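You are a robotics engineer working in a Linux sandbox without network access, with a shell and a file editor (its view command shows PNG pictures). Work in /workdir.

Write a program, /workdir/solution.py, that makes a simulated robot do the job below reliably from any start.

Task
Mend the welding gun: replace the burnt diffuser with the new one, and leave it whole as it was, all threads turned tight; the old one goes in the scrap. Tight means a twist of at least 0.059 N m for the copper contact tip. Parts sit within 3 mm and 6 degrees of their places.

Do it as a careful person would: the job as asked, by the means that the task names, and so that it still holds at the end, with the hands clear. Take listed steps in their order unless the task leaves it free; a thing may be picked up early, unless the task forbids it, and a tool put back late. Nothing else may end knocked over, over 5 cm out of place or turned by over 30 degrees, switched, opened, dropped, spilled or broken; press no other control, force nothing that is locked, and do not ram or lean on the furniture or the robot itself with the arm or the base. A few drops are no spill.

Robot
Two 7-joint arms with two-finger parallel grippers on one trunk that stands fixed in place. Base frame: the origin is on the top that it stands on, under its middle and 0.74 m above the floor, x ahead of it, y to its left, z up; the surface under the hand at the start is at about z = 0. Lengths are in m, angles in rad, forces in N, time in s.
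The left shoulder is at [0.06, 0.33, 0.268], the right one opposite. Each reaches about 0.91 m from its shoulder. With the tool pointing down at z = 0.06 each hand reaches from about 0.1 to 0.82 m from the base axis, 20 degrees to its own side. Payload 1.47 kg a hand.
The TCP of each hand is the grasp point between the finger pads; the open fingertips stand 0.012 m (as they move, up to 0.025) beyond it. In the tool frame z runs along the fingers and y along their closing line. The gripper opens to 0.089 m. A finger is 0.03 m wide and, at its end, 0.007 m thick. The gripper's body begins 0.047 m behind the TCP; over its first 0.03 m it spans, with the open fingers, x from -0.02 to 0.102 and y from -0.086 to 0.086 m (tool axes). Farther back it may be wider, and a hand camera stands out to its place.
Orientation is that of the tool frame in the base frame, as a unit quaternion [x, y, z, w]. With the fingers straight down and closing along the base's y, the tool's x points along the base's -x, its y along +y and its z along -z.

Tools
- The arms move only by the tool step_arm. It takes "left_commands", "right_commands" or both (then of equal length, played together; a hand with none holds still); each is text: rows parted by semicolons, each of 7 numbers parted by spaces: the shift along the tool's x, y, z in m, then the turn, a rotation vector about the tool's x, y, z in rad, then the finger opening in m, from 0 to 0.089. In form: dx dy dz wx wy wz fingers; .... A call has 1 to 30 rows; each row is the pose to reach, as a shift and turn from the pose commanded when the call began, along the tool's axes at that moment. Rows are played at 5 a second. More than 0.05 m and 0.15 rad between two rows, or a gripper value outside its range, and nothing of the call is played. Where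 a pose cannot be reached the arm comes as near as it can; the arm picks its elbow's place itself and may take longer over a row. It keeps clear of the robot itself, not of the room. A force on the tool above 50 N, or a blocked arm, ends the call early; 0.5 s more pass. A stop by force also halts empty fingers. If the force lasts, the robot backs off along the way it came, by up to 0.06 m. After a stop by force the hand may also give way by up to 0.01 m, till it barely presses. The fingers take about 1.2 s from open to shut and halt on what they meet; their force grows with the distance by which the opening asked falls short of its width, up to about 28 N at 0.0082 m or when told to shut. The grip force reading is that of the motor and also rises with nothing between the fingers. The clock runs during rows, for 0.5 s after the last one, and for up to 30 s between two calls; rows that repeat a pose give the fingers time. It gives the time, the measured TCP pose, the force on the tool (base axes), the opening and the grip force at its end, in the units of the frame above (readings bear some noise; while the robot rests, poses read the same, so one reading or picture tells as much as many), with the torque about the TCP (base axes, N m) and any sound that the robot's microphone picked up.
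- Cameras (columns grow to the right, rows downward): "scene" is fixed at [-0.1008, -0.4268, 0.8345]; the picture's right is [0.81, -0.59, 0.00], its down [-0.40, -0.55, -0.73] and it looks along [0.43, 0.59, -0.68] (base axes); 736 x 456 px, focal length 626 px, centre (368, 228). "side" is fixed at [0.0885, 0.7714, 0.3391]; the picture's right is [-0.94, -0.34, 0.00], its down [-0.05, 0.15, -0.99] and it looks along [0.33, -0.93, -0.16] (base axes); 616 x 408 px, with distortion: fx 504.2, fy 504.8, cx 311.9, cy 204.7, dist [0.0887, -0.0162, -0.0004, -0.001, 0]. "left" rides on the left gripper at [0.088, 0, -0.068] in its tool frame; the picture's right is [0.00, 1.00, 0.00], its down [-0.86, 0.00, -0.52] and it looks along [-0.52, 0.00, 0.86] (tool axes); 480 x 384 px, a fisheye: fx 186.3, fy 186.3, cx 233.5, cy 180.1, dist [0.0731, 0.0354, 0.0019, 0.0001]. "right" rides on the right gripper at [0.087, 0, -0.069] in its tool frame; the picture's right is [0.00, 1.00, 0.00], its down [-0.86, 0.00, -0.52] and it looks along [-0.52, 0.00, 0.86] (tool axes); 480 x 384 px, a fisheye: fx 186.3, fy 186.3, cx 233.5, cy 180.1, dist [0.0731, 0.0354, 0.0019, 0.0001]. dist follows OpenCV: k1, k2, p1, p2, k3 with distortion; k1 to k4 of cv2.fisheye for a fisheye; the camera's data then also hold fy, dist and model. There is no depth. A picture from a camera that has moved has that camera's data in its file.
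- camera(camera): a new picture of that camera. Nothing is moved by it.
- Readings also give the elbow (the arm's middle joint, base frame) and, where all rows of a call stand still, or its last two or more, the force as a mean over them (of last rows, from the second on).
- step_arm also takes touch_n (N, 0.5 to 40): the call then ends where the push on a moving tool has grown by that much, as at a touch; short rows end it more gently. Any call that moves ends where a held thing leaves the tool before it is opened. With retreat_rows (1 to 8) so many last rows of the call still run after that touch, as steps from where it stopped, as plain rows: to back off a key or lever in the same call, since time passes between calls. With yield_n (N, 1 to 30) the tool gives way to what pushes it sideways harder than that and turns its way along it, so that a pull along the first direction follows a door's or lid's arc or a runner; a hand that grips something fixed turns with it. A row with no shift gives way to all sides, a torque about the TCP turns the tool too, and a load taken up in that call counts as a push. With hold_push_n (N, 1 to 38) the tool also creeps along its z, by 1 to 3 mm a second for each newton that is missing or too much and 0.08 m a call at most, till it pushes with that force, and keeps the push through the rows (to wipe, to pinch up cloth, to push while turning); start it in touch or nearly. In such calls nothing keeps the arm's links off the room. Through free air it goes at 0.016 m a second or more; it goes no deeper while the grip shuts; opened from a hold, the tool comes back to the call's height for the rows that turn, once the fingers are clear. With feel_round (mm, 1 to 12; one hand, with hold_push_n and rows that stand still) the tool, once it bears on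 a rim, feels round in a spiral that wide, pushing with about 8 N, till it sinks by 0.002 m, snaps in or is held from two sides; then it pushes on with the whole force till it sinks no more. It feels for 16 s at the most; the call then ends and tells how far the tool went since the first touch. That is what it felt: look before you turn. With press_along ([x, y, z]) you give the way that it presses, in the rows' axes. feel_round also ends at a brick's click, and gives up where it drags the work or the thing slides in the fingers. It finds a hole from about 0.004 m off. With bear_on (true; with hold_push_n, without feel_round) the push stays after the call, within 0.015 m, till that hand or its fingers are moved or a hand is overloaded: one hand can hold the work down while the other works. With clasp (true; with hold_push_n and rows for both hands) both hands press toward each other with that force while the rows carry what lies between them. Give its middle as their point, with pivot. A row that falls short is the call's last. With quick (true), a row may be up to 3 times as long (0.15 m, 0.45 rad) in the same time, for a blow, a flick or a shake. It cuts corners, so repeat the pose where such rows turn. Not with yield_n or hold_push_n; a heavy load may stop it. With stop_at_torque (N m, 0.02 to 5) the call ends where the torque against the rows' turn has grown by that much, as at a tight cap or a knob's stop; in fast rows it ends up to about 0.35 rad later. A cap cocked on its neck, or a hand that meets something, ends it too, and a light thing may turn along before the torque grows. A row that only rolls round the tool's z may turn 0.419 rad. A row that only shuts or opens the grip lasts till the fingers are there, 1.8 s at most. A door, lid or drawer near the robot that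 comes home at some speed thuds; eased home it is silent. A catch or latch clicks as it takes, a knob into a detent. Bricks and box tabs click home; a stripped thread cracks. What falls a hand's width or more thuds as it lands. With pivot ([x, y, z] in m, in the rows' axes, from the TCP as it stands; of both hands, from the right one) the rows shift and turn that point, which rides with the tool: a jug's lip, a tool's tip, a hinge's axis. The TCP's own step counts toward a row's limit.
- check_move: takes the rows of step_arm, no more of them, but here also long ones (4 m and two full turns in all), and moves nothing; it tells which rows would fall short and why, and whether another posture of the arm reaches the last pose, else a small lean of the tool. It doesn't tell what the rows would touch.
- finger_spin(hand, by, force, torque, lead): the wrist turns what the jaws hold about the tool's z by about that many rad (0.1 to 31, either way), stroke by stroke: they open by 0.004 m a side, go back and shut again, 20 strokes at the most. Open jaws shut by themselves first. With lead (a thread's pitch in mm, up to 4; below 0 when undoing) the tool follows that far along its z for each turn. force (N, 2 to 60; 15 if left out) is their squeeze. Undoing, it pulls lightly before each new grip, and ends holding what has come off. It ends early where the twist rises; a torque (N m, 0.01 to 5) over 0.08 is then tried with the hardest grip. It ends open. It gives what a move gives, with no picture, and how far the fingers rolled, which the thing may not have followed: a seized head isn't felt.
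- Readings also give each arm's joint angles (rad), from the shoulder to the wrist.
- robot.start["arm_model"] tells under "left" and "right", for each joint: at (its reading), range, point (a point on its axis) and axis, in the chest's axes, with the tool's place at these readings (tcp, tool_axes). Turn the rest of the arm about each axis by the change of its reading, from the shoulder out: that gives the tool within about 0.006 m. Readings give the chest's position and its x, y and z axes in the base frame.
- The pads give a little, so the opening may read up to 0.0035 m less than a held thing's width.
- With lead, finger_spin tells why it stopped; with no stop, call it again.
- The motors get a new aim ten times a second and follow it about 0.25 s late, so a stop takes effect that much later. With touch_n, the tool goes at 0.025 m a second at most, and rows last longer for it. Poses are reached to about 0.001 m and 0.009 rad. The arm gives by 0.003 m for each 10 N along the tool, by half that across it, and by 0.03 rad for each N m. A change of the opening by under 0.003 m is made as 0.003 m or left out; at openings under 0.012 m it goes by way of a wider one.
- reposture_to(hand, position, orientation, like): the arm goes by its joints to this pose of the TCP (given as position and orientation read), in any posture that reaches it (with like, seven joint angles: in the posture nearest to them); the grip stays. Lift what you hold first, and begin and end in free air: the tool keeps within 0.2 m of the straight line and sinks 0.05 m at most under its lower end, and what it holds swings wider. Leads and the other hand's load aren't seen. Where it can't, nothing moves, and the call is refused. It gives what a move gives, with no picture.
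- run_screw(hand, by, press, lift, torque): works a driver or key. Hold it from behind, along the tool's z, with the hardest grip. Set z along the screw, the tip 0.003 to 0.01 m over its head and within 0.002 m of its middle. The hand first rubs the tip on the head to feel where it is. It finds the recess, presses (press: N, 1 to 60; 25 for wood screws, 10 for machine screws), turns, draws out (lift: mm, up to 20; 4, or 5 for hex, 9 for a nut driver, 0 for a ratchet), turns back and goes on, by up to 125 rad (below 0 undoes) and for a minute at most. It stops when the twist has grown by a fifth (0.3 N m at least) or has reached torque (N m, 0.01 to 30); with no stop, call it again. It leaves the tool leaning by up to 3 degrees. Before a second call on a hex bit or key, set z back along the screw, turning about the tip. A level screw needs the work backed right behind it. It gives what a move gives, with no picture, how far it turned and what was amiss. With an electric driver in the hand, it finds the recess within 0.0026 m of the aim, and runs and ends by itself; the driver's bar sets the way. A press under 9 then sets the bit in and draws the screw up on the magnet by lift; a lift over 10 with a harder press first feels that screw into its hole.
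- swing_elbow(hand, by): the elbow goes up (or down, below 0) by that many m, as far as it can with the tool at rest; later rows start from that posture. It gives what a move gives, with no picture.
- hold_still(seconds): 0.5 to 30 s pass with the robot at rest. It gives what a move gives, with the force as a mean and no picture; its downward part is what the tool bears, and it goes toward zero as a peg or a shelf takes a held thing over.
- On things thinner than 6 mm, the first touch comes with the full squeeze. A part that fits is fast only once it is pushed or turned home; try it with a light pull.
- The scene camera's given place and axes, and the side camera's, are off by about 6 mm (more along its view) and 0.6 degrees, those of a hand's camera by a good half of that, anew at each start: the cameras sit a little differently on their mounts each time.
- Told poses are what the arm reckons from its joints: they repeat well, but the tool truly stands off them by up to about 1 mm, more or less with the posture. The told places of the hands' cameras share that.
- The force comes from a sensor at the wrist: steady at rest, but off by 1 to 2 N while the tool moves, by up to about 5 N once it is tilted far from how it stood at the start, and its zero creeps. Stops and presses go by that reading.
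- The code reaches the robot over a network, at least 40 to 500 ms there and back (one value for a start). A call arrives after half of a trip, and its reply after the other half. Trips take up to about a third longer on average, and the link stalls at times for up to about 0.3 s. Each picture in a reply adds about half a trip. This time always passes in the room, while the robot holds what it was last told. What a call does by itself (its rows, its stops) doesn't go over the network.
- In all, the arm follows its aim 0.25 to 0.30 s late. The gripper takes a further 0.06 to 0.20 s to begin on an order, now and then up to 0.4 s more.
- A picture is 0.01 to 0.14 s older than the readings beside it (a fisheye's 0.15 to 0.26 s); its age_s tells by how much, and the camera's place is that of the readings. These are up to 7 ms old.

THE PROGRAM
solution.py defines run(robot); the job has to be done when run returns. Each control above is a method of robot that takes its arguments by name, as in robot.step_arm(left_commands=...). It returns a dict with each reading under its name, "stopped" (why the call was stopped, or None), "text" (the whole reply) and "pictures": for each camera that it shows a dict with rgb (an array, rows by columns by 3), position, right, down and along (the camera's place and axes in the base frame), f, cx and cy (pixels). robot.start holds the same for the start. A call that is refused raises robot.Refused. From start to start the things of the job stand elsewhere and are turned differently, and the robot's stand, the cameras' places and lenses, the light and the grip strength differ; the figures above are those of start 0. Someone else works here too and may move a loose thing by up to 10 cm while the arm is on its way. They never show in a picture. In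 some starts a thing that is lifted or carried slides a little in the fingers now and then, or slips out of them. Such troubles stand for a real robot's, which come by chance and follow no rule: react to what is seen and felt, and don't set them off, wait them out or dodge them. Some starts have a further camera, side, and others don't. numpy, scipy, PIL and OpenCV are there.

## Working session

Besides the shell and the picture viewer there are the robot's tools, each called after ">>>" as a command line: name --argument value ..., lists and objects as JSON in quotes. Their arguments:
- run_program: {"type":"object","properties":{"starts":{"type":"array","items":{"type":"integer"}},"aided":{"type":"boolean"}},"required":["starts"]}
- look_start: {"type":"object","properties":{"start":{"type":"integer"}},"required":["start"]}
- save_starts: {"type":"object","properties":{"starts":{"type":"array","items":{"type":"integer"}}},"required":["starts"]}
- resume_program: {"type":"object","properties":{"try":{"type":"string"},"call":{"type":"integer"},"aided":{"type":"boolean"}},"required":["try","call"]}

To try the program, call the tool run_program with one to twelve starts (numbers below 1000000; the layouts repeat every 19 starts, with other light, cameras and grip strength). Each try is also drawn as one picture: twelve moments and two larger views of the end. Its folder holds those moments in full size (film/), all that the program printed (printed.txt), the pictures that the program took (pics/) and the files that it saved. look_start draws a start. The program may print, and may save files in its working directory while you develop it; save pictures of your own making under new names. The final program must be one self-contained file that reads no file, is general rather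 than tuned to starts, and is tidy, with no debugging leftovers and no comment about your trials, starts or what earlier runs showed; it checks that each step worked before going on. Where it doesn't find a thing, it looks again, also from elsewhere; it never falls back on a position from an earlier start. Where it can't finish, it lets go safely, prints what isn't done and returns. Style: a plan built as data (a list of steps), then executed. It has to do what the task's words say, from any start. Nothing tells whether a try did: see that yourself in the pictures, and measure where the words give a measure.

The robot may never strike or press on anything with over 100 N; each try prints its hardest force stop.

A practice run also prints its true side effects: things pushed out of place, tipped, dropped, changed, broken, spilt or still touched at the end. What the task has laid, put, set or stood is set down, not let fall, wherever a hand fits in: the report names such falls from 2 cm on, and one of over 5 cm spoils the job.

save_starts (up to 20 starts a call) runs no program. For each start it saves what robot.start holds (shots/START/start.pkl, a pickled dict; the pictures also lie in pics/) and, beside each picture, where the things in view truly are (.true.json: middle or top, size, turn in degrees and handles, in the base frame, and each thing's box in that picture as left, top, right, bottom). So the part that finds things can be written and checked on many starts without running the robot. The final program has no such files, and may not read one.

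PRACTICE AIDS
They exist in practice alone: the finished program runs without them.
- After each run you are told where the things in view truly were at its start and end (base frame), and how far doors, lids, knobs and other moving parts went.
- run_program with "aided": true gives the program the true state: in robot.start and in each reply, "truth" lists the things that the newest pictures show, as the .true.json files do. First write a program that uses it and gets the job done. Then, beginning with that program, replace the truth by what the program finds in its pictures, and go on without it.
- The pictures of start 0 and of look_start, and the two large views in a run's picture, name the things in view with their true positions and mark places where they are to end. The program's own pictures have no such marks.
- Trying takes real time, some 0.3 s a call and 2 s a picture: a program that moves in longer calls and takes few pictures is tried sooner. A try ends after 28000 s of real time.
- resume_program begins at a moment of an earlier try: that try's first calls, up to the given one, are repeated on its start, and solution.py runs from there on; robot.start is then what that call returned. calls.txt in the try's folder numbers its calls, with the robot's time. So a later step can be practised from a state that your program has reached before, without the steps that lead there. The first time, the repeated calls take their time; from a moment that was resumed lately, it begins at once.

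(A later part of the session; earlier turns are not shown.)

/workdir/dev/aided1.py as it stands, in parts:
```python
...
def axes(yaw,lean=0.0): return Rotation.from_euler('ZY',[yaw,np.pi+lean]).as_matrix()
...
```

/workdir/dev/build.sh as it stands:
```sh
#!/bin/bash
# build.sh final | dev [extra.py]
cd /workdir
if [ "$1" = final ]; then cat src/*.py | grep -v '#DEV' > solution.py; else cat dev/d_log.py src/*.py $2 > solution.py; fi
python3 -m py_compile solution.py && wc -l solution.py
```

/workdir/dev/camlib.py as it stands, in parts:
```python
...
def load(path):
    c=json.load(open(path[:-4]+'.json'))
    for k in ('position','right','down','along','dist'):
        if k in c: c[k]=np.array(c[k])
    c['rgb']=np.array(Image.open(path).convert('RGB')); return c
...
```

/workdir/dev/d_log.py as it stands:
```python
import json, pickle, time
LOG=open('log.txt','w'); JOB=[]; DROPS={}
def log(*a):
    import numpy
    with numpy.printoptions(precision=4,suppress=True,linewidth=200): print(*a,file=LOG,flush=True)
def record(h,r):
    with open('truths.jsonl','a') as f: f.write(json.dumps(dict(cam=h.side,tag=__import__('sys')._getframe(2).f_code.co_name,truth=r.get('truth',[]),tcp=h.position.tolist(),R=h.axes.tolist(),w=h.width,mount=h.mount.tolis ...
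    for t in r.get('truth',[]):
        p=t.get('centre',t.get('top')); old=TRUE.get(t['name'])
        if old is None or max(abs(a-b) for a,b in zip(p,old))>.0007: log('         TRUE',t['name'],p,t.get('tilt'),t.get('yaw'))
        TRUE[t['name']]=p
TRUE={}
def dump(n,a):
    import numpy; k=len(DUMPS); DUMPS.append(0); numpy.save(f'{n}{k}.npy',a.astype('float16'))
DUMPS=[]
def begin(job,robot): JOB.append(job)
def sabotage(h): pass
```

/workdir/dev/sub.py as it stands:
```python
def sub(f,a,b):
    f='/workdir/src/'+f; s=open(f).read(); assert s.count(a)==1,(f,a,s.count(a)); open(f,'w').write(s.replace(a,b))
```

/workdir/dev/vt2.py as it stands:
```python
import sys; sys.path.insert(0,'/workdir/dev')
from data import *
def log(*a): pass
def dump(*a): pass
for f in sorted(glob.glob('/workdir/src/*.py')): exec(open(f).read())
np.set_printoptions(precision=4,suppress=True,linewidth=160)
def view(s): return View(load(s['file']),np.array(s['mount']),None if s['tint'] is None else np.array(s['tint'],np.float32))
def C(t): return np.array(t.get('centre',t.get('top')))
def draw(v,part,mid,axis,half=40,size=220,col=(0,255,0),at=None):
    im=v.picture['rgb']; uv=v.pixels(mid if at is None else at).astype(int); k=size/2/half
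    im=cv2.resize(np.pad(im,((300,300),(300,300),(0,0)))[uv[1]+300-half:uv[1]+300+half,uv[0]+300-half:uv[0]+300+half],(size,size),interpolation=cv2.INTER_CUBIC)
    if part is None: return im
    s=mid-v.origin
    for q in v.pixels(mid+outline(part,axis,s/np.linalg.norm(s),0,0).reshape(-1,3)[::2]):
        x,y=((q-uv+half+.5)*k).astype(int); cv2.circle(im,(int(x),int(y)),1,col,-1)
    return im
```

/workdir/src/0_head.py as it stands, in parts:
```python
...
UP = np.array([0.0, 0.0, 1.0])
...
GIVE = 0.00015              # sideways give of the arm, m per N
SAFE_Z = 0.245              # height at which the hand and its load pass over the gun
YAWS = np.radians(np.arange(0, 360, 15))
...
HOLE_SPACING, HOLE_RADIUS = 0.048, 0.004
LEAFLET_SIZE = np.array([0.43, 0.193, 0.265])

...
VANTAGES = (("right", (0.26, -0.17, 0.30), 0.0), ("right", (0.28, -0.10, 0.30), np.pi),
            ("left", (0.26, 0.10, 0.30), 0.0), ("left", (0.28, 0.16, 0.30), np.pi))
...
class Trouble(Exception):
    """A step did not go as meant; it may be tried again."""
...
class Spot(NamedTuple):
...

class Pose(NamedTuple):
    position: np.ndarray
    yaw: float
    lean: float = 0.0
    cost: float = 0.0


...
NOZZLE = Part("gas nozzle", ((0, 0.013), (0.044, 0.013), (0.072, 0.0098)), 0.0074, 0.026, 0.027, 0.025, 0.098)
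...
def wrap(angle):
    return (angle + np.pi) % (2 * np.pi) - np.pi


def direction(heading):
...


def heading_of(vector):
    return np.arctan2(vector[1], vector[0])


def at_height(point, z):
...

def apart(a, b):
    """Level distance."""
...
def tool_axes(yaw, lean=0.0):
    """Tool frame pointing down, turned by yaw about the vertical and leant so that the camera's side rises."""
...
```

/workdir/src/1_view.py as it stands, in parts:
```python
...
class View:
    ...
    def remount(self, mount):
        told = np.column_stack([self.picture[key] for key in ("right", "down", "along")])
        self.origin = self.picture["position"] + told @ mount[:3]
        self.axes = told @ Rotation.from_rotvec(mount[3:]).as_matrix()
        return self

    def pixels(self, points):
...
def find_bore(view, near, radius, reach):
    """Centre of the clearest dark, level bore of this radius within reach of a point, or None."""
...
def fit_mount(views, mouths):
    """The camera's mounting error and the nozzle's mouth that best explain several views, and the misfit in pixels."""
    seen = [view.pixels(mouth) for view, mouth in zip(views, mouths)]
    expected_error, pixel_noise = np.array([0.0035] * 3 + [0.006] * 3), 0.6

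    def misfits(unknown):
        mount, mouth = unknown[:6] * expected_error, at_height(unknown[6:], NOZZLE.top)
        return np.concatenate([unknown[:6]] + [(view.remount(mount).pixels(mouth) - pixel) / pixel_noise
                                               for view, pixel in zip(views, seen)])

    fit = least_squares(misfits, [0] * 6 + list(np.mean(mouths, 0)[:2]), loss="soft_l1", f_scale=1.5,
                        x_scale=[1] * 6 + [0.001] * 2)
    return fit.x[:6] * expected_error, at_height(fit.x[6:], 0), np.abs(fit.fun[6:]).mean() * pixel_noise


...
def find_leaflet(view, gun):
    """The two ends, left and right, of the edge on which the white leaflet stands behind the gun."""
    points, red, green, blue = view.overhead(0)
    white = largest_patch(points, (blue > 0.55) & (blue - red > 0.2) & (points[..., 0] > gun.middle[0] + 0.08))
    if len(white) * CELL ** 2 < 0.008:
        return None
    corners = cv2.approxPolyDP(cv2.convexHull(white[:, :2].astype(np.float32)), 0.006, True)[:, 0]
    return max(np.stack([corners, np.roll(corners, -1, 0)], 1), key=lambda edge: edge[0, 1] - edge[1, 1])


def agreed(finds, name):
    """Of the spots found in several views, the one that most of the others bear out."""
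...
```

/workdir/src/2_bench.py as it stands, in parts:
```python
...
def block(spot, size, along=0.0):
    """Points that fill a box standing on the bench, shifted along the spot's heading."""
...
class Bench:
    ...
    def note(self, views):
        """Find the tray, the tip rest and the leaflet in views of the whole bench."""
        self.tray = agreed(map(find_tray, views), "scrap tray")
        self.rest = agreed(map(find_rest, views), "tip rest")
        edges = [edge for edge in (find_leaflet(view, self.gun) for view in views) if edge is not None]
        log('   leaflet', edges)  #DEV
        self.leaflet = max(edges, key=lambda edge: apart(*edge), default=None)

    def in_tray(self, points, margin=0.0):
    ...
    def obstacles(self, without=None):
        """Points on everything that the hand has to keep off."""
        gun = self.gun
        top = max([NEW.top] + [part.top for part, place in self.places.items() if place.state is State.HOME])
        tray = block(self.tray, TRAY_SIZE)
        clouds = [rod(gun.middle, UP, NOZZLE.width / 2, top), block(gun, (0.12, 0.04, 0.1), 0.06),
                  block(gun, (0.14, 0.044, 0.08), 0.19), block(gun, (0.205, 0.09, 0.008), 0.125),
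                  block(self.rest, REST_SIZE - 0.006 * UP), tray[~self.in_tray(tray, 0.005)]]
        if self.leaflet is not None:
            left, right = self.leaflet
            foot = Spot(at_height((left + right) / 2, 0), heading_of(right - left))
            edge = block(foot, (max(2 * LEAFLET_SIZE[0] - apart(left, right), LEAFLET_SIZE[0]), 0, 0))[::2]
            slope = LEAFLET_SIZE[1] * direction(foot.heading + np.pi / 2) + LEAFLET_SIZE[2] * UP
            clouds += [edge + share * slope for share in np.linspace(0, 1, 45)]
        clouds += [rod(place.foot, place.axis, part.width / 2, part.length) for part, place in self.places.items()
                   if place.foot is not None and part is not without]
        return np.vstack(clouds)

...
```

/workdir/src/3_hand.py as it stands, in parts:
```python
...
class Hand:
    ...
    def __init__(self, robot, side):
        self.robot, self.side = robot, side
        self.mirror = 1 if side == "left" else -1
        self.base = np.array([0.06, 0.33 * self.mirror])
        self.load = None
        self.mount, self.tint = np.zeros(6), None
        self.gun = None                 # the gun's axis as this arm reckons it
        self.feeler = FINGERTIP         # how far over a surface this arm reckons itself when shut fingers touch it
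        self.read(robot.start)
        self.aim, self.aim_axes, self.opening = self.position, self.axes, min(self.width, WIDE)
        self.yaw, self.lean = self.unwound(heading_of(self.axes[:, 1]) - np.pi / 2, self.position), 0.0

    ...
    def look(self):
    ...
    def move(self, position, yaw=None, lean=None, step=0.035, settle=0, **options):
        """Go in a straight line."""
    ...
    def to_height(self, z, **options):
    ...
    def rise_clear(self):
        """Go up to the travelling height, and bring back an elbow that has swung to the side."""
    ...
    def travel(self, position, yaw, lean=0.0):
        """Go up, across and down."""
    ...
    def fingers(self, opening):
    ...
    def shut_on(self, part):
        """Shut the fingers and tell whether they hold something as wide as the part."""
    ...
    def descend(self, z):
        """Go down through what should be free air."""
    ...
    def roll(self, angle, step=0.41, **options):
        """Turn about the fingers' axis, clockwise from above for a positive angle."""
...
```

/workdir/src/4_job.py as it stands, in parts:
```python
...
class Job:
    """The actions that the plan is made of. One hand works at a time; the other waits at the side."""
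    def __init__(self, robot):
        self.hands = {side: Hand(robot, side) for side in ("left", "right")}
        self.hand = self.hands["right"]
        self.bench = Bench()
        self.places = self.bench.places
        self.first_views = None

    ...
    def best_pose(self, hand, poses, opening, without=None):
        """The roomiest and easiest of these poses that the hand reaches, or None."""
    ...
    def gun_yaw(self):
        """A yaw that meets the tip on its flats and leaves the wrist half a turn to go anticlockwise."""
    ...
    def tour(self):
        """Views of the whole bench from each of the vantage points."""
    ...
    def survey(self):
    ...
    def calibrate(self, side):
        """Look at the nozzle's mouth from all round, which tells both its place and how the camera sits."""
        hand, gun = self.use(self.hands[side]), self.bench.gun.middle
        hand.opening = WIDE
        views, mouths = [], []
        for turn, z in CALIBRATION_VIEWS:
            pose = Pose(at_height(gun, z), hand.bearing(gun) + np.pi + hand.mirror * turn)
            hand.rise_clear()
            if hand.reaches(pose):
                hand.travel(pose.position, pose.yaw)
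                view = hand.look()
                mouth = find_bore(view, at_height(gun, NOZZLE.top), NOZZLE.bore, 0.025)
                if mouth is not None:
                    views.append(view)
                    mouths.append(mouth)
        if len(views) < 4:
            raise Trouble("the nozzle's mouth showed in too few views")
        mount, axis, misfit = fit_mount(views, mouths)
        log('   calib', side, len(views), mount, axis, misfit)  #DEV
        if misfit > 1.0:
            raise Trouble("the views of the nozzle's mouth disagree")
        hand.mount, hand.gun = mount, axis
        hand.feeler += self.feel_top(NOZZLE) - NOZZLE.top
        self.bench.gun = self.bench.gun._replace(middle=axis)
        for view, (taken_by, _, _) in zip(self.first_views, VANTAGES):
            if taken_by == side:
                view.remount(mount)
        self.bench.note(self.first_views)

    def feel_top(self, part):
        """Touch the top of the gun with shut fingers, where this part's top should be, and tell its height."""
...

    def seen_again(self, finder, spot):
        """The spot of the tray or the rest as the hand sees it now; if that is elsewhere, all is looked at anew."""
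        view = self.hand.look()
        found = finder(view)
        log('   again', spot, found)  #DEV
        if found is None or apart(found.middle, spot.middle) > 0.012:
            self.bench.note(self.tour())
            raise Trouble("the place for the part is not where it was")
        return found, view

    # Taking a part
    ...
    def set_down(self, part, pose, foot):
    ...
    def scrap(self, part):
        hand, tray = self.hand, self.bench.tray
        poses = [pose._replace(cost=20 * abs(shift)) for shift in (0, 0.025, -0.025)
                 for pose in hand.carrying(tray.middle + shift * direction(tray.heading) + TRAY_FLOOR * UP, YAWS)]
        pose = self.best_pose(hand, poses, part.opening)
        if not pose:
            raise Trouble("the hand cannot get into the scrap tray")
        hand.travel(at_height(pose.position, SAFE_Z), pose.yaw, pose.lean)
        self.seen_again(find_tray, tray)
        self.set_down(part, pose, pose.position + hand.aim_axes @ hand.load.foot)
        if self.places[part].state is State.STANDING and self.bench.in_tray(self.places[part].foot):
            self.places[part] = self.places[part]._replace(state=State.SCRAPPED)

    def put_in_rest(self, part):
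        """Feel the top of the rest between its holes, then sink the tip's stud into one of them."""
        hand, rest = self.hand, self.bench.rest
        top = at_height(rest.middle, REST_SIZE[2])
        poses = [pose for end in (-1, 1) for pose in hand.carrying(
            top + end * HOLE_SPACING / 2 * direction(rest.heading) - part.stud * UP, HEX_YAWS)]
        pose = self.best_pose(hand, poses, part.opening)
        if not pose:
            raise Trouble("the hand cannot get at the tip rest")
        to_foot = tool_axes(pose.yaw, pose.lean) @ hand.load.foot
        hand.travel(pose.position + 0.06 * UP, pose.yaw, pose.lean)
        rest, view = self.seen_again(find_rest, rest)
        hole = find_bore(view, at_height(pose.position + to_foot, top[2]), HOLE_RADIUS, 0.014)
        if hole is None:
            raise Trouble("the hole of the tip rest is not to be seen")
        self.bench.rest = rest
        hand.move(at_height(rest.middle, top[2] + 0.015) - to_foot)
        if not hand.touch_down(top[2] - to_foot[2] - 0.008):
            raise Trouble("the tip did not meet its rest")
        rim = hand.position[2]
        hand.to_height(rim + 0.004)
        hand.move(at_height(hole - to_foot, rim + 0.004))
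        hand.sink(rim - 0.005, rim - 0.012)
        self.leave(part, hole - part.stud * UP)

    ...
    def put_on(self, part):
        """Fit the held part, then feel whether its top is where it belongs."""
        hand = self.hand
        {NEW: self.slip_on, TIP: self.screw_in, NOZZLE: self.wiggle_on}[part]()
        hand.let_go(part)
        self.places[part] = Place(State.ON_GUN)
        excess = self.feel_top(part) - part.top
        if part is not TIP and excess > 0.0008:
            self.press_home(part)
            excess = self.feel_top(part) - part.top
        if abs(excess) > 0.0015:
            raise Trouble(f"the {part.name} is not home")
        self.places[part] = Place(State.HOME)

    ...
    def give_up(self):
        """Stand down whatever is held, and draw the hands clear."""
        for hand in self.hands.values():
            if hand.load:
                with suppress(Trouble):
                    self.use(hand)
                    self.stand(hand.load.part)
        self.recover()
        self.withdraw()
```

View /workdir/view/a.png

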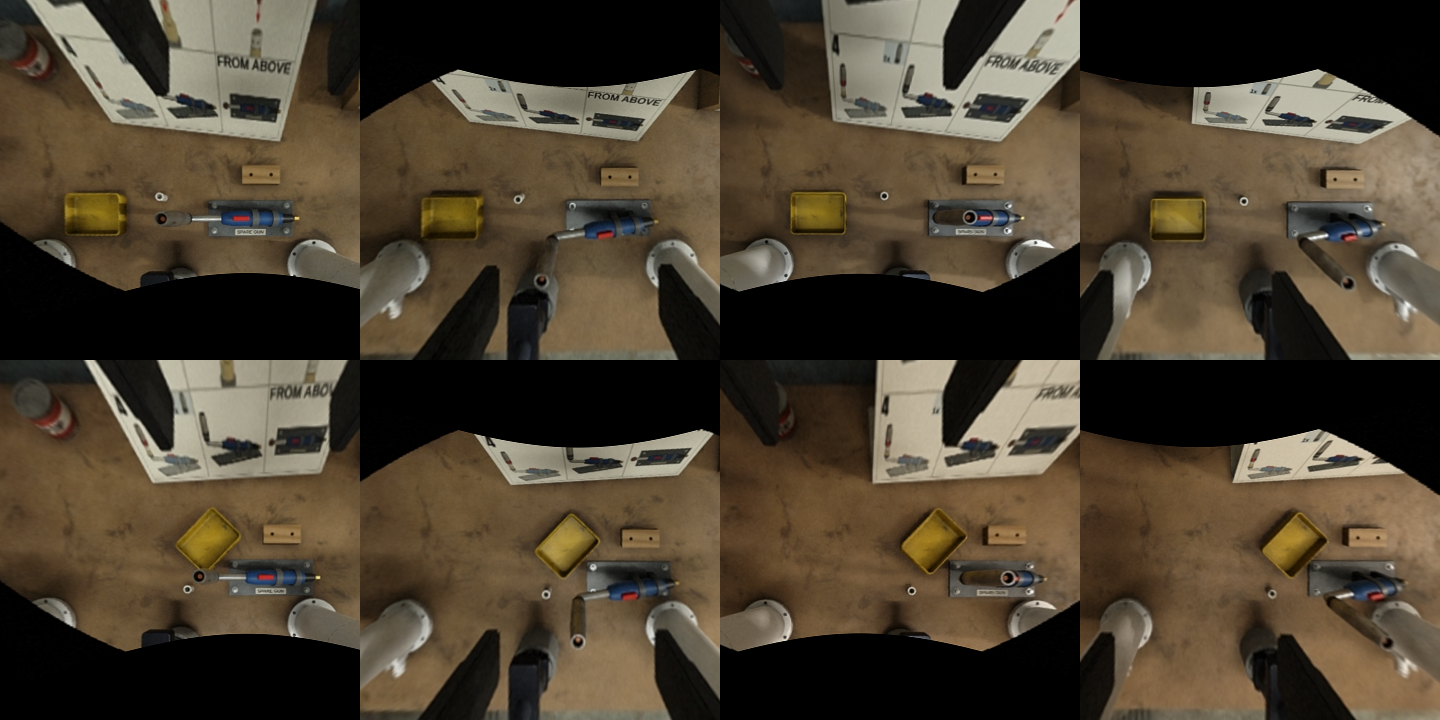

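```bash
cd /workdir && cat > dev/x1.py <<'E'
def run(robot):
    job=Job(robot); job.survey(); T=np.array(TRUE['gas nozzle'])*[1,1,0]
    for side in ('left','right'):
        job.calibrate(side); h=job.hand; y0=job.gun_yaw(); h.rise_clear(); h.opening=.04; A=[];B=[];o=[]
        for k in (0,1,2,3):
            yaw=y0+k*np.pi/3*1.0 if k<3 else y0+np.pi
            if k==0: h.travel(at_height(h.gun,.155),yaw)
            else: h.move(at_height(h.gun,.155),yaw)
            h.to_height(.155); p0,f0=h.position,h.force; h.fingers(0); h.fingers(0); y=h.axes[:,1]
            o.append(f'{(h.position-h.gun)@y*1e3:.1f}/{(h.force-f0)@y:.1f}N/{h.width*1e3:.1f}'); A.append(y[:2]); B.append((h.position-h.gun+GIVE*(h.force-f0))@y); h.fingers(.04)
        c=np.linalg.lstsq(A,B)[0]
        print(side,'vis',((h.gun-T)[:2]*1e3).round(1),*o,'felt',(((h.gun-T)[:2]+c)*1e3).round(1),'res',((np.array(A)@c-B)*1e3).round(1))
E
dev/build.sh dev dev/x1.py
```

```text
1229 solution.py
```

>>> run_program --starts '[40,42,48,51]' --aided true

```text
start 40: the program ran to its end; ended at 221 s after 147 calls; force stops 0; side effects: none; picture: runs/026_start40/film.png
truly, at the start (base frame, m): new diffuser middle [0.091, 0.117, 0.01], turned -92.0 degrees; copper contact tip middle [0.275, 0.0, 0.146], turned -90.0 degrees; gas nozzle middle [0.275, 0.0, 0.134], turned -90.0 degrees; scrap top [0.315, 0.167, 0.004], turned 89.0 degrees; leaflet middle [0.568, -0.077, 0.133], turned -102.0 degrees; tip rest middle [0.38, -0.15, 0.009], turned -90.0 degrees; scrap tray middle [0.315, 0.167, 0.013], turned 89.0 degrees
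truly, at the end (base frame, m): new diffuser middle [0.091, 0.117, 0.01], turned -92.0 degrees; copper contact tip middle [0.275, 0.0, 0.146], turned -90.0 degrees; gas nozzle middle [0.275, 0.0, 0.134], turned -90.0 degrees; scrap top [0.315, 0.167, 0.004], turned 89.0 degrees; scrap tray middle [0.315, 0.167, 0.013], turned 89.0 degrees; tip rest middle [0.38, -0.15, 0.009], turned -90.0 degrees; leaflet middle [0.568, -0.077, 0.133], turned -102.0 degrees
left vis [1.3 0.3] 0.7/2.1N/25.9 0.7/2.6N/25.9 -0.1/-0.4N/25.9 -1.1/-2.3N/25.9 felt [-0.   0.5] res [ 0.2 -0.   0.   0.2]
right vis [ 1.1 -1.7] 0.0/-0.6N/25.9 -1.9/-2.8N/25.9 -2.1/-3.7N/25.9 -0.2/-0.4N/25.9 felt [-0.4  0.7] res [ 0.2 -0.1  0.1  0.1]

start 42: the program ran to its end; ended at 180 s after 143 calls; force stops 0; side effects: none; picture: runs/026_start42/film.png
truly, at the start (base frame, m): new diffuser middle [0.351, -0.089, 0.01], turned -155.0 degrees; copper contact tip middle [0.275, -0.05, 0.146], turned -90.0 degrees; gas nozzle middle [0.275, -0.05, 0.134], turned -90.0 degrees; scrap top [0.236, 0.117, 0.004], turned 151.0 degrees; leaflet middle [0.576, -0.048, 0.133], turned -93.0 degrees; tip rest middle [0.38, -0.2, 0.009], turned -90.0 degrees; scrap tray middle [0.236, 0.117, 0.013], turned 151.0 degrees
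truly, at the end (base frame, m): new diffuser middle [0.351, -0.089, 0.01], turned -155.0 degrees; copper contact tip middle [0.275, -0.05, 0.146], turned -90.0 degrees; gas nozzle middle [0.275, -0.05, 0.134], turned -90.0 degrees; scrap top [0.236, 0.117, 0.004], turned 151.0 degrees; scrap tray middle [0.236, 0.117, 0.013], turned 151.0 degrees; tip rest middle [0.38, -0.2, 0.009], turned -90.0 degrees; leaflet middle [0.576, -0.048, 0.133], turned -93.0 degrees
left vis [-0.5  0.3] -0.5/-0.8N/25.9 -0.6/0.7N/25.9 -0.4/0.5N/25.9 0.3/1.5N/25.9 felt [0.2 0.4] res [ 0.1 -0.2  0.2 -0. ]
right vis [-0.6  1.8] 0.8/2.6N/25.9 1.9/4.1N/25.9 1.4/2.3N/25.9 -0.3/-1.6N/25.9 felt [-0.1 -0.8] res [-0.4  0.  -0.  -0.3]

start 48: the program ran to its end; ended at 216 s after 145 calls; force stops 0; side effects: none; picture: runs/026_start48/film.png
truly, at the start (base frame, m): new diffuser middle [0.147, -0.032, 0.01], turned -146.0 degrees; copper contact tip middle [0.275, 0.0, 0.146], turned -90.0 degrees; gas nozzle middle [0.275, 0.0, 0.134], turned -90.0 degrees; scrap top [0.207, 0.131, 0.004], turned 69.0 degrees; leaflet middle [0.573, -0.094, 0.133], turned -74.0 degrees; tip rest middle [0.38, -0.15, 0.009], turned -90.0 degrees
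truly, at the end (base frame, m): new diffuser middle [0.147, -0.032, 0.01], turned -146.0 degrees; copper contact tip middle [0.275, 0.0, 0.146], turned -90.0 degrees; gas nozzle middle [0.275, 0.0, 0.134], turned -90.0 degrees; scrap top [0.207, 0.131, 0.004], turned 69.0 degrees; scrap tray middle [0.207, 0.131, 0.013], turned 69.0 degrees; tip rest middle [0.38, -0.15, 0.009], turned -90.0 degrees; leaflet middle [0.573, -0.094, 0.133], turned -74.0 degrees
left vis [0.9 0.5] 0.6/2.2N/25.8 0.9/3.1N/25.8 0.5/0.7N/25.8 -0.5/-1.6N/25.8 felt [-0.4 -0.1] res [-0.1  0.  -0.  -0.1]
right vis [ 1.9 -1.1] 1.2/2.2N/25.8 -1.6/-2.6N/25.8 -1.6/-2.6N/25.8 -1.1/-2.2N/25.8 felt [-0.3  0.3] res [-0.3  0.6 -0.6  0.3]

start 51: the program ran to its end; ended at 202 s after 144 calls; force stops 0; side effects: none; picture: runs/026_start51/film.png
truly, at the start (base frame, m): new diffuser middle [0.222, -0.118, 0.01], turned -120.0 degrees; copper contact tip middle [0.275, -0.15, 0.146], turned -90.0 degrees; gas nozzle middle [0.275, -0.15, 0.134], turned -90.0 degrees; scrap top [0.337, -0.033, 0.004], turned -155.0 degrees; leaflet middle [0.544, -0.139, 0.133], turned -89.0 degrees; scrap tray middle [0.337, -0.033, 0.013], turned -155.0 degrees; tip rest middle [0.38, -0.3, 0.009], turned -90.0 degrees
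truly, at the end (base frame, m): new diffuser middle [0.222, -0.118, 0.01], turned -120.0 degrees; copper contact tip middle [0.275, -0.15, 0.146], turned -90.0 degrees; gas nozzle middle [0.275, -0.15, 0.134], turned -90.0 degrees; scrap top [0.337, -0.033, 0.004], turned -155.0 degrees; scrap tray middle [0.337, -0.033, 0.013], turned -155.0 degrees; tip rest middle [0.38, -0.3, 0.009], turned -90.0 degrees; leaflet middle [0.544, -0.139, 0.133], turned -89.0 degrees
left vis [1.3 0.2] -0.9/-0.4N/26.0 0.6/0.4N/26.0 1.0/2.1N/26.0 0.5/0.7N/26.0 felt [ 0.1 -0.6] res [ 0.2 -0.   0.   0.1]
right vis [1.8 0. ] 2.7/3.5N/26.0 0.2/0.8N/26.0 -2.0/-6.1N/26.0 -3.0/-5.9N/26.0 felt [-1.9 -0.4] res [ 0.3  0.1 -0.1  0.4]
```

```bash
cd /workdir && python3 - <<'E'
import sys; sys.path.insert(0,'dev')
from sub import sub
sub('0_head.py','''class Pose(NamedTuple):''','''class Mount(NamedTuple):
    """How a hand camera stands off its told pose."""
    offset: np.ndarray = np.zeros(3)    # in the camera's axes
    turn: np.ndarray = np.zeros(3)
    shift: np.ndarray = np.zeros(3)     # in the base frame


class Pose(NamedTuple):''')
sub('0_head.py','LEAFLET_SIZE = np.array([0.43, 0.193, 0.265])','LEAFLET_SIZE = np.array([0.62, 0.193, 0.265])     # with a margin at its ends')
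sub('1_view.py','''told @ mount[:3]
        self.axes = told @ Rotation.from_rotvec(mount[3:]).as_matrix()''','''told @ mount.offset + mount.shift
        self.axes = told @ Rotation.from_rotvec(mount.turn).as_matrix()''')
sub('1_view.py','''    expected_error, pixel_noise = np.array([0.0035] * 3 + [0.006] * 3), 0.6

    def misfits(unknown):
        mount, mouth = unknown[:6] * expected_error, at_height(unknown[6:], NOZZLE.top)
        return np.concatenate([unknown[:6]] + [(view.remount(mount).pixels(mouth) - pixel) / pixel_noise
                                               for view, pixel in zip(views, seen)])
''','''    pixel_noise = 0.6

    def mount(unknown):
        return Mount(0.0035 * unknown[:3], 0.006 * unknown[3:6])

    def misfits(unknown):
        mouth = at_height(unknown[6:], NOZZLE.top)
        return np.concatenate([unknown[:6]] + [(view.remount(mount(unknown)).pixels(mouth) - pixel) / pixel_noise
                                               for view, pixel in zip(views, seen)])
''')
sub('1_view.py','return fit.x[:6] * expected_error, at_height','return mount(fit.x), at_height')
sub('1_view.py','''"""The two ends, left and right, of the edge on which the white leaflet stands behind the gun."""''','''"""The edge on which the white leaflet stands behind the gun, heading to the right."""''')
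sub('1_view.py','''    return max(np.stack([corners, np.roll(corners, -1, 0)], 1), key=lambda edge: edge[0, 1] - edge[1, 1])
''','''    left, right = max(zip(corners, np.roll(corners, -1, 0)), key=lambda edge: edge[0][1] - edge[1][1])
    return Spot(at_height((left + right) / 2, 0), heading_of(right - left))
''')
sub('2_bench.py','''        edges = [edge for edge in (find_leaflet(view, self.gun) for view in views) if edge is not None]
        log('   leaflet', edges)  #DEV
        self.leaflet = max(edges, key=lambda edge: apart(*edge), default=None)
''','''        with suppress(Trouble):
            self.leaflet = agreed((find_leaflet(view, self.gun) for view in views), "leaflet")
''')
sub('2_bench.py','''            left, right = self.leaflet
            foot = Spot(at_height((left + right) / 2, 0), heading_of(right - left))
            edge = block(foot, (max(2 * LEAFLET_SIZE[0] - apart(left, right), LEAFLET_SIZE[0]), 0, 0))[::2]
            slope = LEAFLET_SIZE[1] * direction(foot.heading + np.pi / 2) + LEAFLET_SIZE[2] * UP
''','''            edge = self.leaflet.middle + np.outer(np.linspace(-0.5, 0.5, 90) * LEAFLET_SIZE[0],
                                                  direction(self.leaflet.heading))
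            slope = LEAFLET_SIZE[1] * direction(self.leaflet.heading + np.pi / 2) + LEAFLET_SIZE[2] * UP
''')
sub('3_hand.py','self.mount, self.tint = np.zeros(6), None','self.mount, self.tint = Mount(), None')
sub('4_job.py','''        """Look at the nozzle's mouth from all round, which tells both its place and how the camera sits."""
''','''        """Look at the nozzle's mouth from all round to learn how the camera sits, then feel where the nozzle is."""
''')
sub('4_job.py','''        hand.mount, hand.gun = mount, axis
        hand.feeler += self.feel_top(NOZZLE) - NOZZLE.top
        self.bench.gun = self.bench.gun._replace(middle=axis)
        for view, (taken_by, _, _) in zip(self.first_views, VANTAGES):
            if taken_by == side:
                view.remount(mount)
        self.bench.note(self.first_views)
''','''        hand.gun = axis
        self.feel_axis()
        hand.feeler += self.feel_top(NOZZLE) - NOZZLE.top
        hand.mount = mount._replace(shift=hand.gun - axis)
        self.bench.gun = self.bench.gun._replace(middle=hand.gun)
        for view, (taken_by, _, _) in zip(self.first_views, VANTAGES):
            if taken_by == side:
                view.remount(hand.mount)
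        self.bench.note(self.first_views)

    def feel_axis(self):
        """Grip the nozzle from two sides by turns; each grip draws the hand toward its axis."""
        hand, z = self.hand, NOZZLE.seat + NOZZLE.grip + 0.005
        hand.opening = NOZZLE.opening
        hand.travel(at_height(hand.gun, z + 0.05), self.gun_yaw())
        hand.descend(z)
        for turn in (0, np.pi / 2, 0, np.pi / 2):
            hand.move(at_height(hand.gun, z), self.gun_yaw() + turn, settle=1)
            if not hand.shut_on(NOZZLE):
                raise Trouble("the fingers missed the nozzle")
            closing = direction(hand.yaw + np.pi / 2)
            log('   axis', (hand.position - hand.gun) @ closing, hand.force)  #DEV
            hand.gun = hand.gun + (hand.position - hand.gun) @ closing * closing
            hand.fingers(NOZZLE.opening)
''')
sub('4_job.py','''    def seen_again(self, finder, spot):
        """The spot of the tray or the rest as the hand sees it now; if that is elsewhere, all is looked at anew."""
        view = self.hand.look()
        found = finder(view)
        log('   again', spot, found)  #DEV
        if found is None or apart(found.middle, spot.middle) > 0.012:
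            self.bench.note(self.tour())
            raise Trouble("the place for the part is not where it was")
        return found, view
''','''    def seen_again(self, finder, spot, name):
        """The tray or the rest as seen now from above. If it is not where it was, the whole bench is looked at anew."""
        hand = self.hand
        poses = [Pose(at_height(spot.middle, z), yaw, cost=10 * z) for yaw in YAWS for z in (0.19, SAFE_Z)]
        for _ in range(2):
            pose = self.best_pose(hand, poses, 0)
            if not pose:
                break
            hand.travel(pose.position, pose.yaw)
            found = finder(hand.look())
            log('   again', spot, found)  #DEV
            if found and apart(found.middle, spot.middle) < 0.025:
                return found
            poses = [other for other in poses if abs(wrap(other.yaw - pose.yaw)) > 1]
        self.bench.note(self.tour())
        raise Trouble(f"the {name} is not where it was")
''')
sub('4_job.py','''        hand, tray = self.hand, self.bench.tray
''','''        hand = self.hand
        tray = self.bench.tray = self.seen_again(find_tray, self.bench.tray, "scrap tray")
''')
sub('4_job.py','''        hand.travel(at_height(pose.position, SAFE_Z), pose.yaw, pose.lean)
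        self.seen_again(find_tray, tray)
        self.set_down(part, pose, pose.position + hand.aim_axes @ hand.load.foot)
''','''        self.set_down(part, pose, pose.position + tool_axes(pose.yaw, pose.lean) @ hand.load.foot)
''')
sub('4_job.py','''        hand, rest = self.hand, self.bench.rest
''','''        hand = self.hand
        rest = self.bench.rest = self.seen_again(find_rest, self.bench.rest, "tip rest")
''')
sub('4_job.py','''        rest, view = self.seen_again(find_rest, rest)
        hole = find_bore(view, at_height''','''        hole = find_bore(hand.look(), at_height''')
sub('4_job.py','''        self.bench.rest = rest
''','')
sub('4_job.py','excess > 0.0008','excess > 0.0005')
E
sed -i 's/mount=h.mount.tolist()/mount=[m.tolist() for m in h.mount]/' dev/d_log.py
sed -i "s/View(load(s\['file'\]),np.array(s\['mount'\])/View(load(s['file']),Mount(*np.reshape(s['mount'],(-1,3)))/" dev/vt2.py
dev/build.sh dev
```

```text
1248 solution.py
```

>>> run_program --starts '[41,45,48,51,53,54,55,56,57]' --aided true

```text
start 41: the program ran to its end; ended at 683 s after 448 calls; force stops 0; side effects: none; picture: runs/027_start41/film.png
truly, at the start (base frame, m): new diffuser middle [0.227, 0.043, 0.01], turned -142.0 degrees; copper contact tip middle [0.175, -0.05, 0.146], turned -90.0 degrees; gas nozzle middle [0.175, -0.05, 0.134], turned -90.0 degrees; scrap top [0.185, 0.2, 0.004], turned -90.0 degrees; leaflet middle [0.486, -0.051, 0.133], turned -97.0 degrees; tip rest middle [0.28, -0.2, 0.009], turned -90.0 degrees; scrap tray middle [0.185, 0.2, 0.013], turned -90.0 degrees
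truly, at the end (base frame, m): new diffuser middle [0.175, -0.05, 0.124], turned -142.0 degrees; gas nozzle middle [0.175, -0.05, 0.135], turned -44.0 degrees; burnt diffuser middle [0.189, 0.202, 0.014], turned -90.0 degrees; scrap top [0.185, 0.2, 0.004], turned -90.0 degrees; welding wire carton middle [0.54, -0.51, 0.03], turned -94.0 degrees; tip dip tin middle [0.56, 0.35, 0.028], turned -78.0 degrees; tip rest middle [0.279, -0.2, 0.009], turned -89.0 degrees; scrap tray middle [0.185, 0.2, 0.013], turned -90.0 degrees
The gun is mended.

start 45: the program ran to its end; ended at 770 s after 459 calls; force stops 0; side effects: none; picture: runs/027_start45/film.png
truly, at the start (base frame, m): new diffuser middle [0.162, -0.053, 0.01], turned 119.0 degrees; copper contact tip middle [0.225, -0.1, 0.146], turned -90.0 degrees; gas nozzle middle [0.225, -0.1, 0.134], turned -90.0 degrees; scrap top [0.284, 0.053, 0.004], turned 100.0 degrees; leaflet middle [0.506, -0.032, 0.133], turned -91.0 degrees; tip rest middle [0.33, -0.25, 0.009], turned -90.0 degrees; scrap tray middle [0.284, 0.053, 0.013], turned 100.0 degrees
truly, at the end (base frame, m): new diffuser middle [0.225, -0.1, 0.124], turned 45.0 degrees; copper contact tip middle [0.225, -0.1, 0.146], turned -78.0 degrees; gas nozzle middle [0.225, -0.1, 0.134], turned -102.0 degrees; burnt diffuser middle [0.287, 0.055, 0.014], turned -45.0 degrees; scrap top [0.284, 0.053, 0.004], turned 100.0 degrees; tip rest middle [0.33, -0.25, 0.009], turned -90.0 degrees; welding wire carton middle [0.59, -0.56, 0.03], turned -94.0 degrees; tip dip tin middle [0.61, 0.3, 0.028], turned -78.0 degrees
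The gun is mended.

start 48: the program ran to its end; ended at 785 s after 460 calls; force stops 0; side effects: none; picture: runs/027_start48/film.png
truly, at the start (base frame, m): new diffuser middle [0.147, -0.032, 0.01], turned -146.0 degrees; copper contact tip middle [0.275, 0.0, 0.146], turned -90.0 degrees; gas nozzle middle [0.275, 0.0, 0.134], turned -90.0 degrees; scrap top [0.207, 0.131, 0.004], turned 69.0 degrees; leaflet middle [0.573, -0.094, 0.133], turned -74.0 degrees; tip rest middle [0.38, -0.15, 0.009], turned -90.0 degrees
truly, at the end (base frame, m): new diffuser middle [0.275, 0.0, 0.124], turned 107.0 degrees; gas nozzle middle [0.275, 0.0, 0.135], turned -78.0 degrees; burnt diffuser middle [0.211, 0.132, 0.014], turned -57.0 degrees; scrap top [0.207, 0.131, 0.004], turned 69.0 degrees; tip rest middle [0.38, -0.15, 0.009], turned -90.0 degrees
The gun is mended.

start 51: the program ran to its end; ended at 790 s after 503 calls; force stops 0; side effects: none; picture: runs/027_start51/film.png
truly, at the start (base frame, m): new diffuser middle [0.222, -0.118, 0.01], turned -120.0 degrees; copper contact tip middle [0.275, -0.15, 0.146], turned -90.0 degrees; gas nozzle middle [0.275, -0.15, 0.134], turned -90.0 degrees; scrap top [0.337, -0.033, 0.004], turned -155.0 degrees; leaflet middle [0.544, -0.139, 0.133], turned -89.0 degrees; scrap tray middle [0.337, -0.033, 0.013], turned -155.0 degrees; tip rest middle [0.38, -0.3, 0.009], turned -90.0 degrees
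truly, at the end (base frame, m): new diffuser middle [0.275, -0.15, 0.124], turned 149.0 degrees; gas nozzle middle [0.275, -0.15, 0.135], turned -114.0 degrees; burnt diffuser middle [0.34, -0.033, 0.014], turned -60.0 degrees; scrap top [0.337, -0.033, 0.004], turned -155.0 degrees; tip rest middle [0.38, -0.3, 0.009], turned -90.0 degrees; leaflet middle [0.544, -0.139, 0.133], turned -89.0 degrees
The gun is mended.

start 53: the program ran to its end; ended at 712 s after 444 calls; force stops 0; side effects: none; picture: runs/027_start53/film.png
truly, at the start (base frame, m): new diffuser middle [0.427, 0.066, 0.01], turned -167.0 degrees; copper contact tip middle [0.275, 0.05, 0.146], turned -90.0 degrees; gas nozzle middle [0.275, 0.05, 0.134], turned -90.0 degrees; scrap top [0.217, 0.168, 0.004], turned 144.0 degrees; tip rest middle [0.38, -0.1, 0.009], turned -90.0 degrees; leaflet middle [0.626, -0.031, 0.133], turned -94.0 degrees; scrap tray middle [0.217, 0.168, 0.013], turned 144.0 degrees
truly, at the end (base frame, m): new diffuser middle [0.275, 0.05, 0.124], turned -166.0 degrees; gas nozzle middle [0.275, 0.05, 0.134], turned -73.0 degrees; burnt diffuser middle [0.219, 0.168, 0.014], turned -90.0 degrees; scrap top [0.217, 0.168, 0.004], turned 144.0 degrees; scrap tray middle [0.217, 0.168, 0.013], turned 144.0 degrees
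The gun is mended.

start 54: the program ran to its end; ended at 717 s after 447 calls; force stops 0; side effects: none; picture: runs/027_start54/film.png
truly, at the start (base frame, m): new diffuser middle [0.307, 0.028, 0.01], turned 31.0 degrees; copper contact tip middle [0.275, -0.05, 0.146], turned -90.0 degrees; gas nozzle middle [0.275, -0.05, 0.134], turned -90.0 degrees; scrap top [0.163, 0.034, 0.004], turned 131.0 degrees; tip rest middle [0.38, -0.2, 0.009], turned -90.0 degrees; leaflet middle [0.581, -0.157, 0.133], turned -76.0 degrees
truly, at the end (base frame, m): new diffuser middle [0.275, -0.05, 0.124], turned -135.0 degrees; gas nozzle middle [0.275, -0.05, 0.135], turned -124.0 degrees; burnt diffuser middle [0.165, 0.034, 0.014], turned -14.0 degrees; scrap top [0.163, 0.034, 0.004], turned 131.0 degrees; tip rest middle [0.38, -0.2, 0.009], turned -90.0 degrees
The gun is mended.

start 55: the program ran to its end; ended at 756 s after 469 calls; force stops 0; side effects: none; picture: runs/027_start55/film.png
truly, at the start (base frame, m): new diffuser middle [0.352, -0.073, 0.01], turned 40.0 degrees; copper contact tip middle [0.225, 0.0, 0.146], turned -90.0 degrees; gas nozzle middle [0.225, 0.0, 0.134], turned -90.0 degrees; scrap top [0.278, 0.092, 0.004], turned -85.0 degrees; leaflet middle [0.526, -0.109, 0.133], turned -101.0 degrees; scrap tray middle [0.278, 0.092, 0.013], turned -85.0 degrees; tip rest middle [0.33, -0.15, 0.009], turned -90.0 degrees
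truly, at the end (base frame, m): new diffuser middle [0.225, 0.0, 0.124], turned -36.0 degrees; gas nozzle middle [0.225, 0.0, 0.134], turned -59.0 degrees; burnt diffuser middle [0.276, 0.093, 0.014], turned 69.0 degrees; scrap top [0.278, 0.092, 0.004], turned -85.0 degrees; welding wire carton middle [0.59, -0.46, 0.03], turned -94.0 degrees; tip dip tin middle [0.61, 0.4, 0.028], turned -78.0 degrees; tip rest middle [0.33, -0.15, 0.009], turned -90.0 degrees
The gun is mended.

start 56: the program ran to its end; ended at 774 s after 465 calls; force stops 0; side effects: none; picture: runs/027_start56/film.png
truly, at the start (base frame, m): new diffuser middle [0.125, 0.059, 0.01], turned -134.0 degrees; gas nozzle middle [0.275, 0.05, 0.134], turned -90.0 degrees; scrap top [0.331, 0.144, 0.004], turned 102.0 degrees; scrap tray middle [0.331, 0.144, 0.013], turned 102.0 degrees; leaflet middle [0.608, -0.008, 0.133], turned -102.0 degrees; tip rest middle [0.38, -0.1, 0.009], turned -90.0 degrees
truly, at the end (base frame, m): new diffuser middle [0.275, 0.05, 0.124], turned 135.0 degrees; gas nozzle middle [0.275, 0.05, 0.134], turned -98.0 degrees; burnt diffuser middle [0.331, 0.144, 0.014], turned 15.0 degrees; scrap top [0.331, 0.144, 0.004], turned 102.0 degrees; scrap tray middle [0.331, 0.144, 0.013], turned 102.0 degrees
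The gun is mended.

start 57: the program ran to its end; ended at 900 s after 449 calls; force stops 0; side effects: none; picture: runs/027_start57/film.png
truly, at the start (base frame, m): new diffuser middle [0.379, 0.004, 0.01], turned 100.0 degrees; copper contact tip middle [0.275, 0.05, 0.146], turned -90.0 degrees; gas nozzle middle [0.275, 0.05, 0.134], turned -90.0 degrees; scrap top [0.194, 0.104, 0.004], turned 170.0 degrees; tip rest middle [0.38, -0.1, 0.009], turned -90.0 degrees; leaflet middle [0.547, 0.015, 0.133], turned -91.0 degrees; scrap tray middle [0.194, 0.104, 0.013], turned 170.0 degrees
truly, at the end (base frame, m): new diffuser middle [0.275, 0.05, 0.124], turned 41.0 degrees; gas nozzle middle [0.275, 0.05, 0.134], turned -80.0 degrees; burnt diffuser middle [0.195, 0.101, 0.014], turned -60.0 degrees; scrap top [0.194, 0.104, 0.004], turned 170.0 degrees
While trying to pull the gas nozzle off and stand it aside: the left hand did not get where it was sent.
While trying to pull the gas nozzle off and stand it aside: the left hand did not get where it was sent.
The gun is mended.
```

```bash
cd /workdir; python3 dev/sumry.py 027; grep -h '  axis' runs/027_start{48,51}/log.txt | awk '{printf "%.1f ", $2*1000}'
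```

```text
41(L3) cal6/0.11 169.3 cal6/0.18 169.9 LOST c |noz st8 |tip f0 s1.5 |old |dif f0 s0.2 134.1 |tip s0.7 T4.22/0.26 165.8 |noz s0.4 snap 170.5 170.3
45(L7) cal6/0.11 169.7 cal6/0.17 169.5 LOST c |noz st8 |tip s0.4 |old |dif s0.4 134.2 |tip f0 s2.6 T4.31/0.25 165.9 |noz s0.5 snap 171.1 170.1
48(L10) cal6/0.20 169.9 cal6/0.07 169.4 LOST c |noz st8 |tip s0.2 |old |dif s0.5 133.9 |tip s0.7 T4.31/0.27 166.1 |noz s0.4 snap 170.8 170.4
51(L13) cal6/0.19 169.3 cal6/0.35 169.1 LOST c |noz st8 |tip s0.4 |old LEAN |dif LEAN LOST c |dif f0 s1.2 134.0 |tip s0.5 T4.31/0.25 165.6 |noz s0.2 snap 170.4
53(L15) cal6/0.28 168.9 cal6/0.10 169.5 LOST c |noz st8 |tip s0.3 |old |dif s0.4 134.1 |tip s0.7 T4.31/0.29 165.9 |noz s0.2 snap 170.9 170.0
54(L16) cal6/0.13 169.9 cal6/0.10 170.0 LOST c |noz st9 |tip s0.2 |old |dif f0 s0.9 133.9 |tip s0.4 T4.31/0.22 165.5 |noz s0.7 snap 170.4
55(L17) cal6/0.23 169.1 cal6/0.27 169.2 LOST c |noz st9 |tip s0.3 |old |dif f0 s1.1 134.2 |tip s0.4 T4.31/0.28 166.1 |noz s0.2 snap 171.4 170.2
56(L18) cal6/0.31 169.1 cal6/0.08 169.3 LOST c |noz st8 |tip s0.3 |old |dif s0.2 134.1 |tip s0.2 T4.02/0.29 166.2 |noz s0.2 snap 171.2 170.2
57(L0) cal6/0.15 169.2 cal6/0.10 169.4 LOST c |noz [the left hand did not get where it was sent] |noz [the left hand did not get where it was sent] |noz st8 |tip s0.2 |old |dif f0 s1.0 134.3 |tip s0.4 T4.31/0.31 166.1 |noz s0.4 snap 170.6 170.4
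0.3 0.6 -0.0 -0.0 0.2 -1.5 0.3 -0.2 -0.4 0.3 0.3 0.2 1.6 -0.7 0.1 0.1 
```

```bash
cd /workdir && sed -n '/gas nozzle HELD/,/gas nozzle STANDING/p' runs/027_start57/log.txt | head -22 | cut -c1-520 | sed 's/np.float64//g'; echo; sed -n '/slip the new/,/new diffuser LOST/p' runs/027_start51/log.txt | cut -c1-220| sed 's/np.float64//g'; sed -n '/slip the new/,/new diffuser LOST/p' runs/025_start50/log.txt | cut -c1-220| sed 's/np.float64//g' | grep -v 'no reach'
```

```text
bring gas nozzle HELD None t 360.4
   pose left 22 Pose(position=array([0.35 , 0.18 , 0.052]), yaw=(1.3089969389957472), lean=0.0, cost=(-1.9921012342669226)) 0.028836267264156674
t: 366.6
left_position: [0.3513, 0.1787, 0.0764]
left_orientation: [-0.609, 0.793, -0.001, 0.001]
left_force: [-1.8, 1.4, 10.5]
left_moment: [0.09, 0.18, 0.01]
left_grip_width: 0.0252
left_grasp_force: 27.5
left_joint angles: [0.382, -0.185, 0.103, 2.74, 0.035, 0.586, -1.379]
left_elbow: [0.055, 0.326, 0.566]
right_position: [0.3302, -0.4196, 0.3601]
right_orientation: [0.615, 0.788, -0.002, 0.0]
right_force: [-0.1, -0.1, -0.3]
right_moment: [0.02, -0.01, 0.01]
right_grip_width: 0.0888
right_gra [0.382, -0.185, 0.103, 2.74, 0.035, 0.586, -1.379]
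TROUBLE the left hand did not get where it was sent
STEP pull the gas nozzle off and stand it aside
bring gas nozzle HELD None t 366.6
t: 368.8
left_position: [0.3501, 0.1806, 0.2399]

STEP slip the new diffuser on
bring new diffuser STANDING [ 0.222 -0.118  0.   ] t 450.4
   pose right 17 Pose(position=array([ 0.2212, -0.115 ,  0.0323]), yaw=(4.974188368183839), lean=-0.3, cost=(0.783395103531862)) 0.01634526630046597
      bore 0.0063 [ 0.222 -0.118  0.02 ] 1.35
   stands new diffuser [ 0.222 -0.118  0.   ] [ 0.2209 -0.1198  0.    ]
      bore 0.0063 [ 0.2209 -0.1198  0.02  ] 1.06
   stands new diffuser [ 0.2209 -0.1198  0.    ] [ 0.2212 -0.1197  0.    ]
   width new diffuser 0.0181
bring new diffuser HELD None t 468.2
   pose right 21 Pose(position=array([0.2091, 0.0631, 0.0323]), yaw=(4.974188368183839), lean=-0.3, cost=(-2.0)) 0.0660690566956374
    right 477.4 [0.2089 0.0629 0.0324] 0.0181 [ 0.  -0.5  0.8] None stopped in row 12 (right hand): the force on the tool changed by as mu
         TRUE new diffuser [0.21, 0.061, 0.01] 0 -120.0
      bore 0.0063 [0.21 0.06 0.02] 1.35
   stands new diffuser [0.21 0.06 0.  ] [0.2098 0.0597 0.    ]
bring new diffuser STANDING [0.2098 0.0597 0.    ] t 481.2
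   pose right 84 Pose(position=array([0.2098, 0.0597, 0.029 ]), yaw=(4.974188368183839), lean=0.0, cost=(-1.9999829223573415)) 0.05217656514825703
         TRUE new diffuser [0.297, 0.11, 0.01] 0 -121.0
      bore 0.0063 [0.2098 0.0597 0.02  ] 0.07
   stands new diffuser [0.2098 0.0597 0.    ] None
bring new diffuser LOST None t 487.3
STEP slip the new diffuser on
bring new diffuser STANDING [0.0497 0.1786 0.    ] t 442.0
   pose right 78 Pose(position=array([0.0481, 0.1759, 0.0323]), yaw=(4.1887902047863905), lean=0.3, cost=(0.37836220642513174)) 0.040252399961869405
      bore 0.0063 [0.0497 0.1786 0.02  ] 2.59
   stands new diffuser [0.0497 0.1786 0.    ] [0.0494 0.1795 0.    ]
      bore 0.0063 [0.0494 0.1795 0.02  ] 1.29
   stands new diffuser [0.0494 0.1795 0.    ] [0.0494 0.1791 0.    ]
   width new diffuser 0.0184
bring new diffuser HELD None t 474.4
   pose right 22 Pose(position=array([ 0.3484, -0.2427,  0.0323]), yaw=(4.1887902047863905), lean=0.3, cost=(-2.0)) 0.03207239179057326
    right 487.4 [ 0.3486 -0.2424  0.0325] 0.0184 [-0.2  0.   0.1] None stopped in row 13 (right hand): the force on the tool changed by as mu
         TRUE new diffuser [0.35, -0.239, 0.01] 0 -100.0
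      bore 0.0063 [ 0.35 -0.24  0.02] 2.64
   stands new diffuser [ 0.35 -0.24  0.  ] [ 0.3496 -0.24    0.    ]
bring new diffuser STANDING [ 0.3496 -0.24    0.    ] t 492.9
   pose right 83 Pose(position=array([ 0.3496, -0.24  ,  0.029 ]), yaw=(4.1887902047863905), lean=0.0, cost=(-1.9999386569356377)) 0.03455826977895828
      bore 0.0063 [ 0.3496 -0.24    0.02  ] 2.39
   stands new diffuser [ 0.3496 -0.24    0.    ] [ 0.3498 -0.2402  0.    ]
         TRUE new diffuser [0.327, -0.311, 0.01] 0 -100.0
      bore 0.0063 [ 0.3498 -0.2402  0.02  ] 0.47
   stands new diffuser [ 0.3498 -0.2402  0.    ] [ 0.3734 -0.2324  0.    ]
bring new diffuser STANDING [ 0.3734 -0.2324  0.    ] t 507.0
   reposture [1.009, -0.724, -0.567, 2.51, -0.386, 1.295, -0.37]
   pose right 84 Pose(position=array([ 0.3734, -0.2324,  0.029 ]), yaw=(4.1887902047863905), lean=0.0, cost=(-2.0)) 0.048400984332799935
      bore 0.0063 [ 0.3734 -0.2324  0.02  ] 0.04
   stands new diffuser [ 0.3734 -0.2324  0.    ] None
bring new diffuser LOST None t 518.6
```

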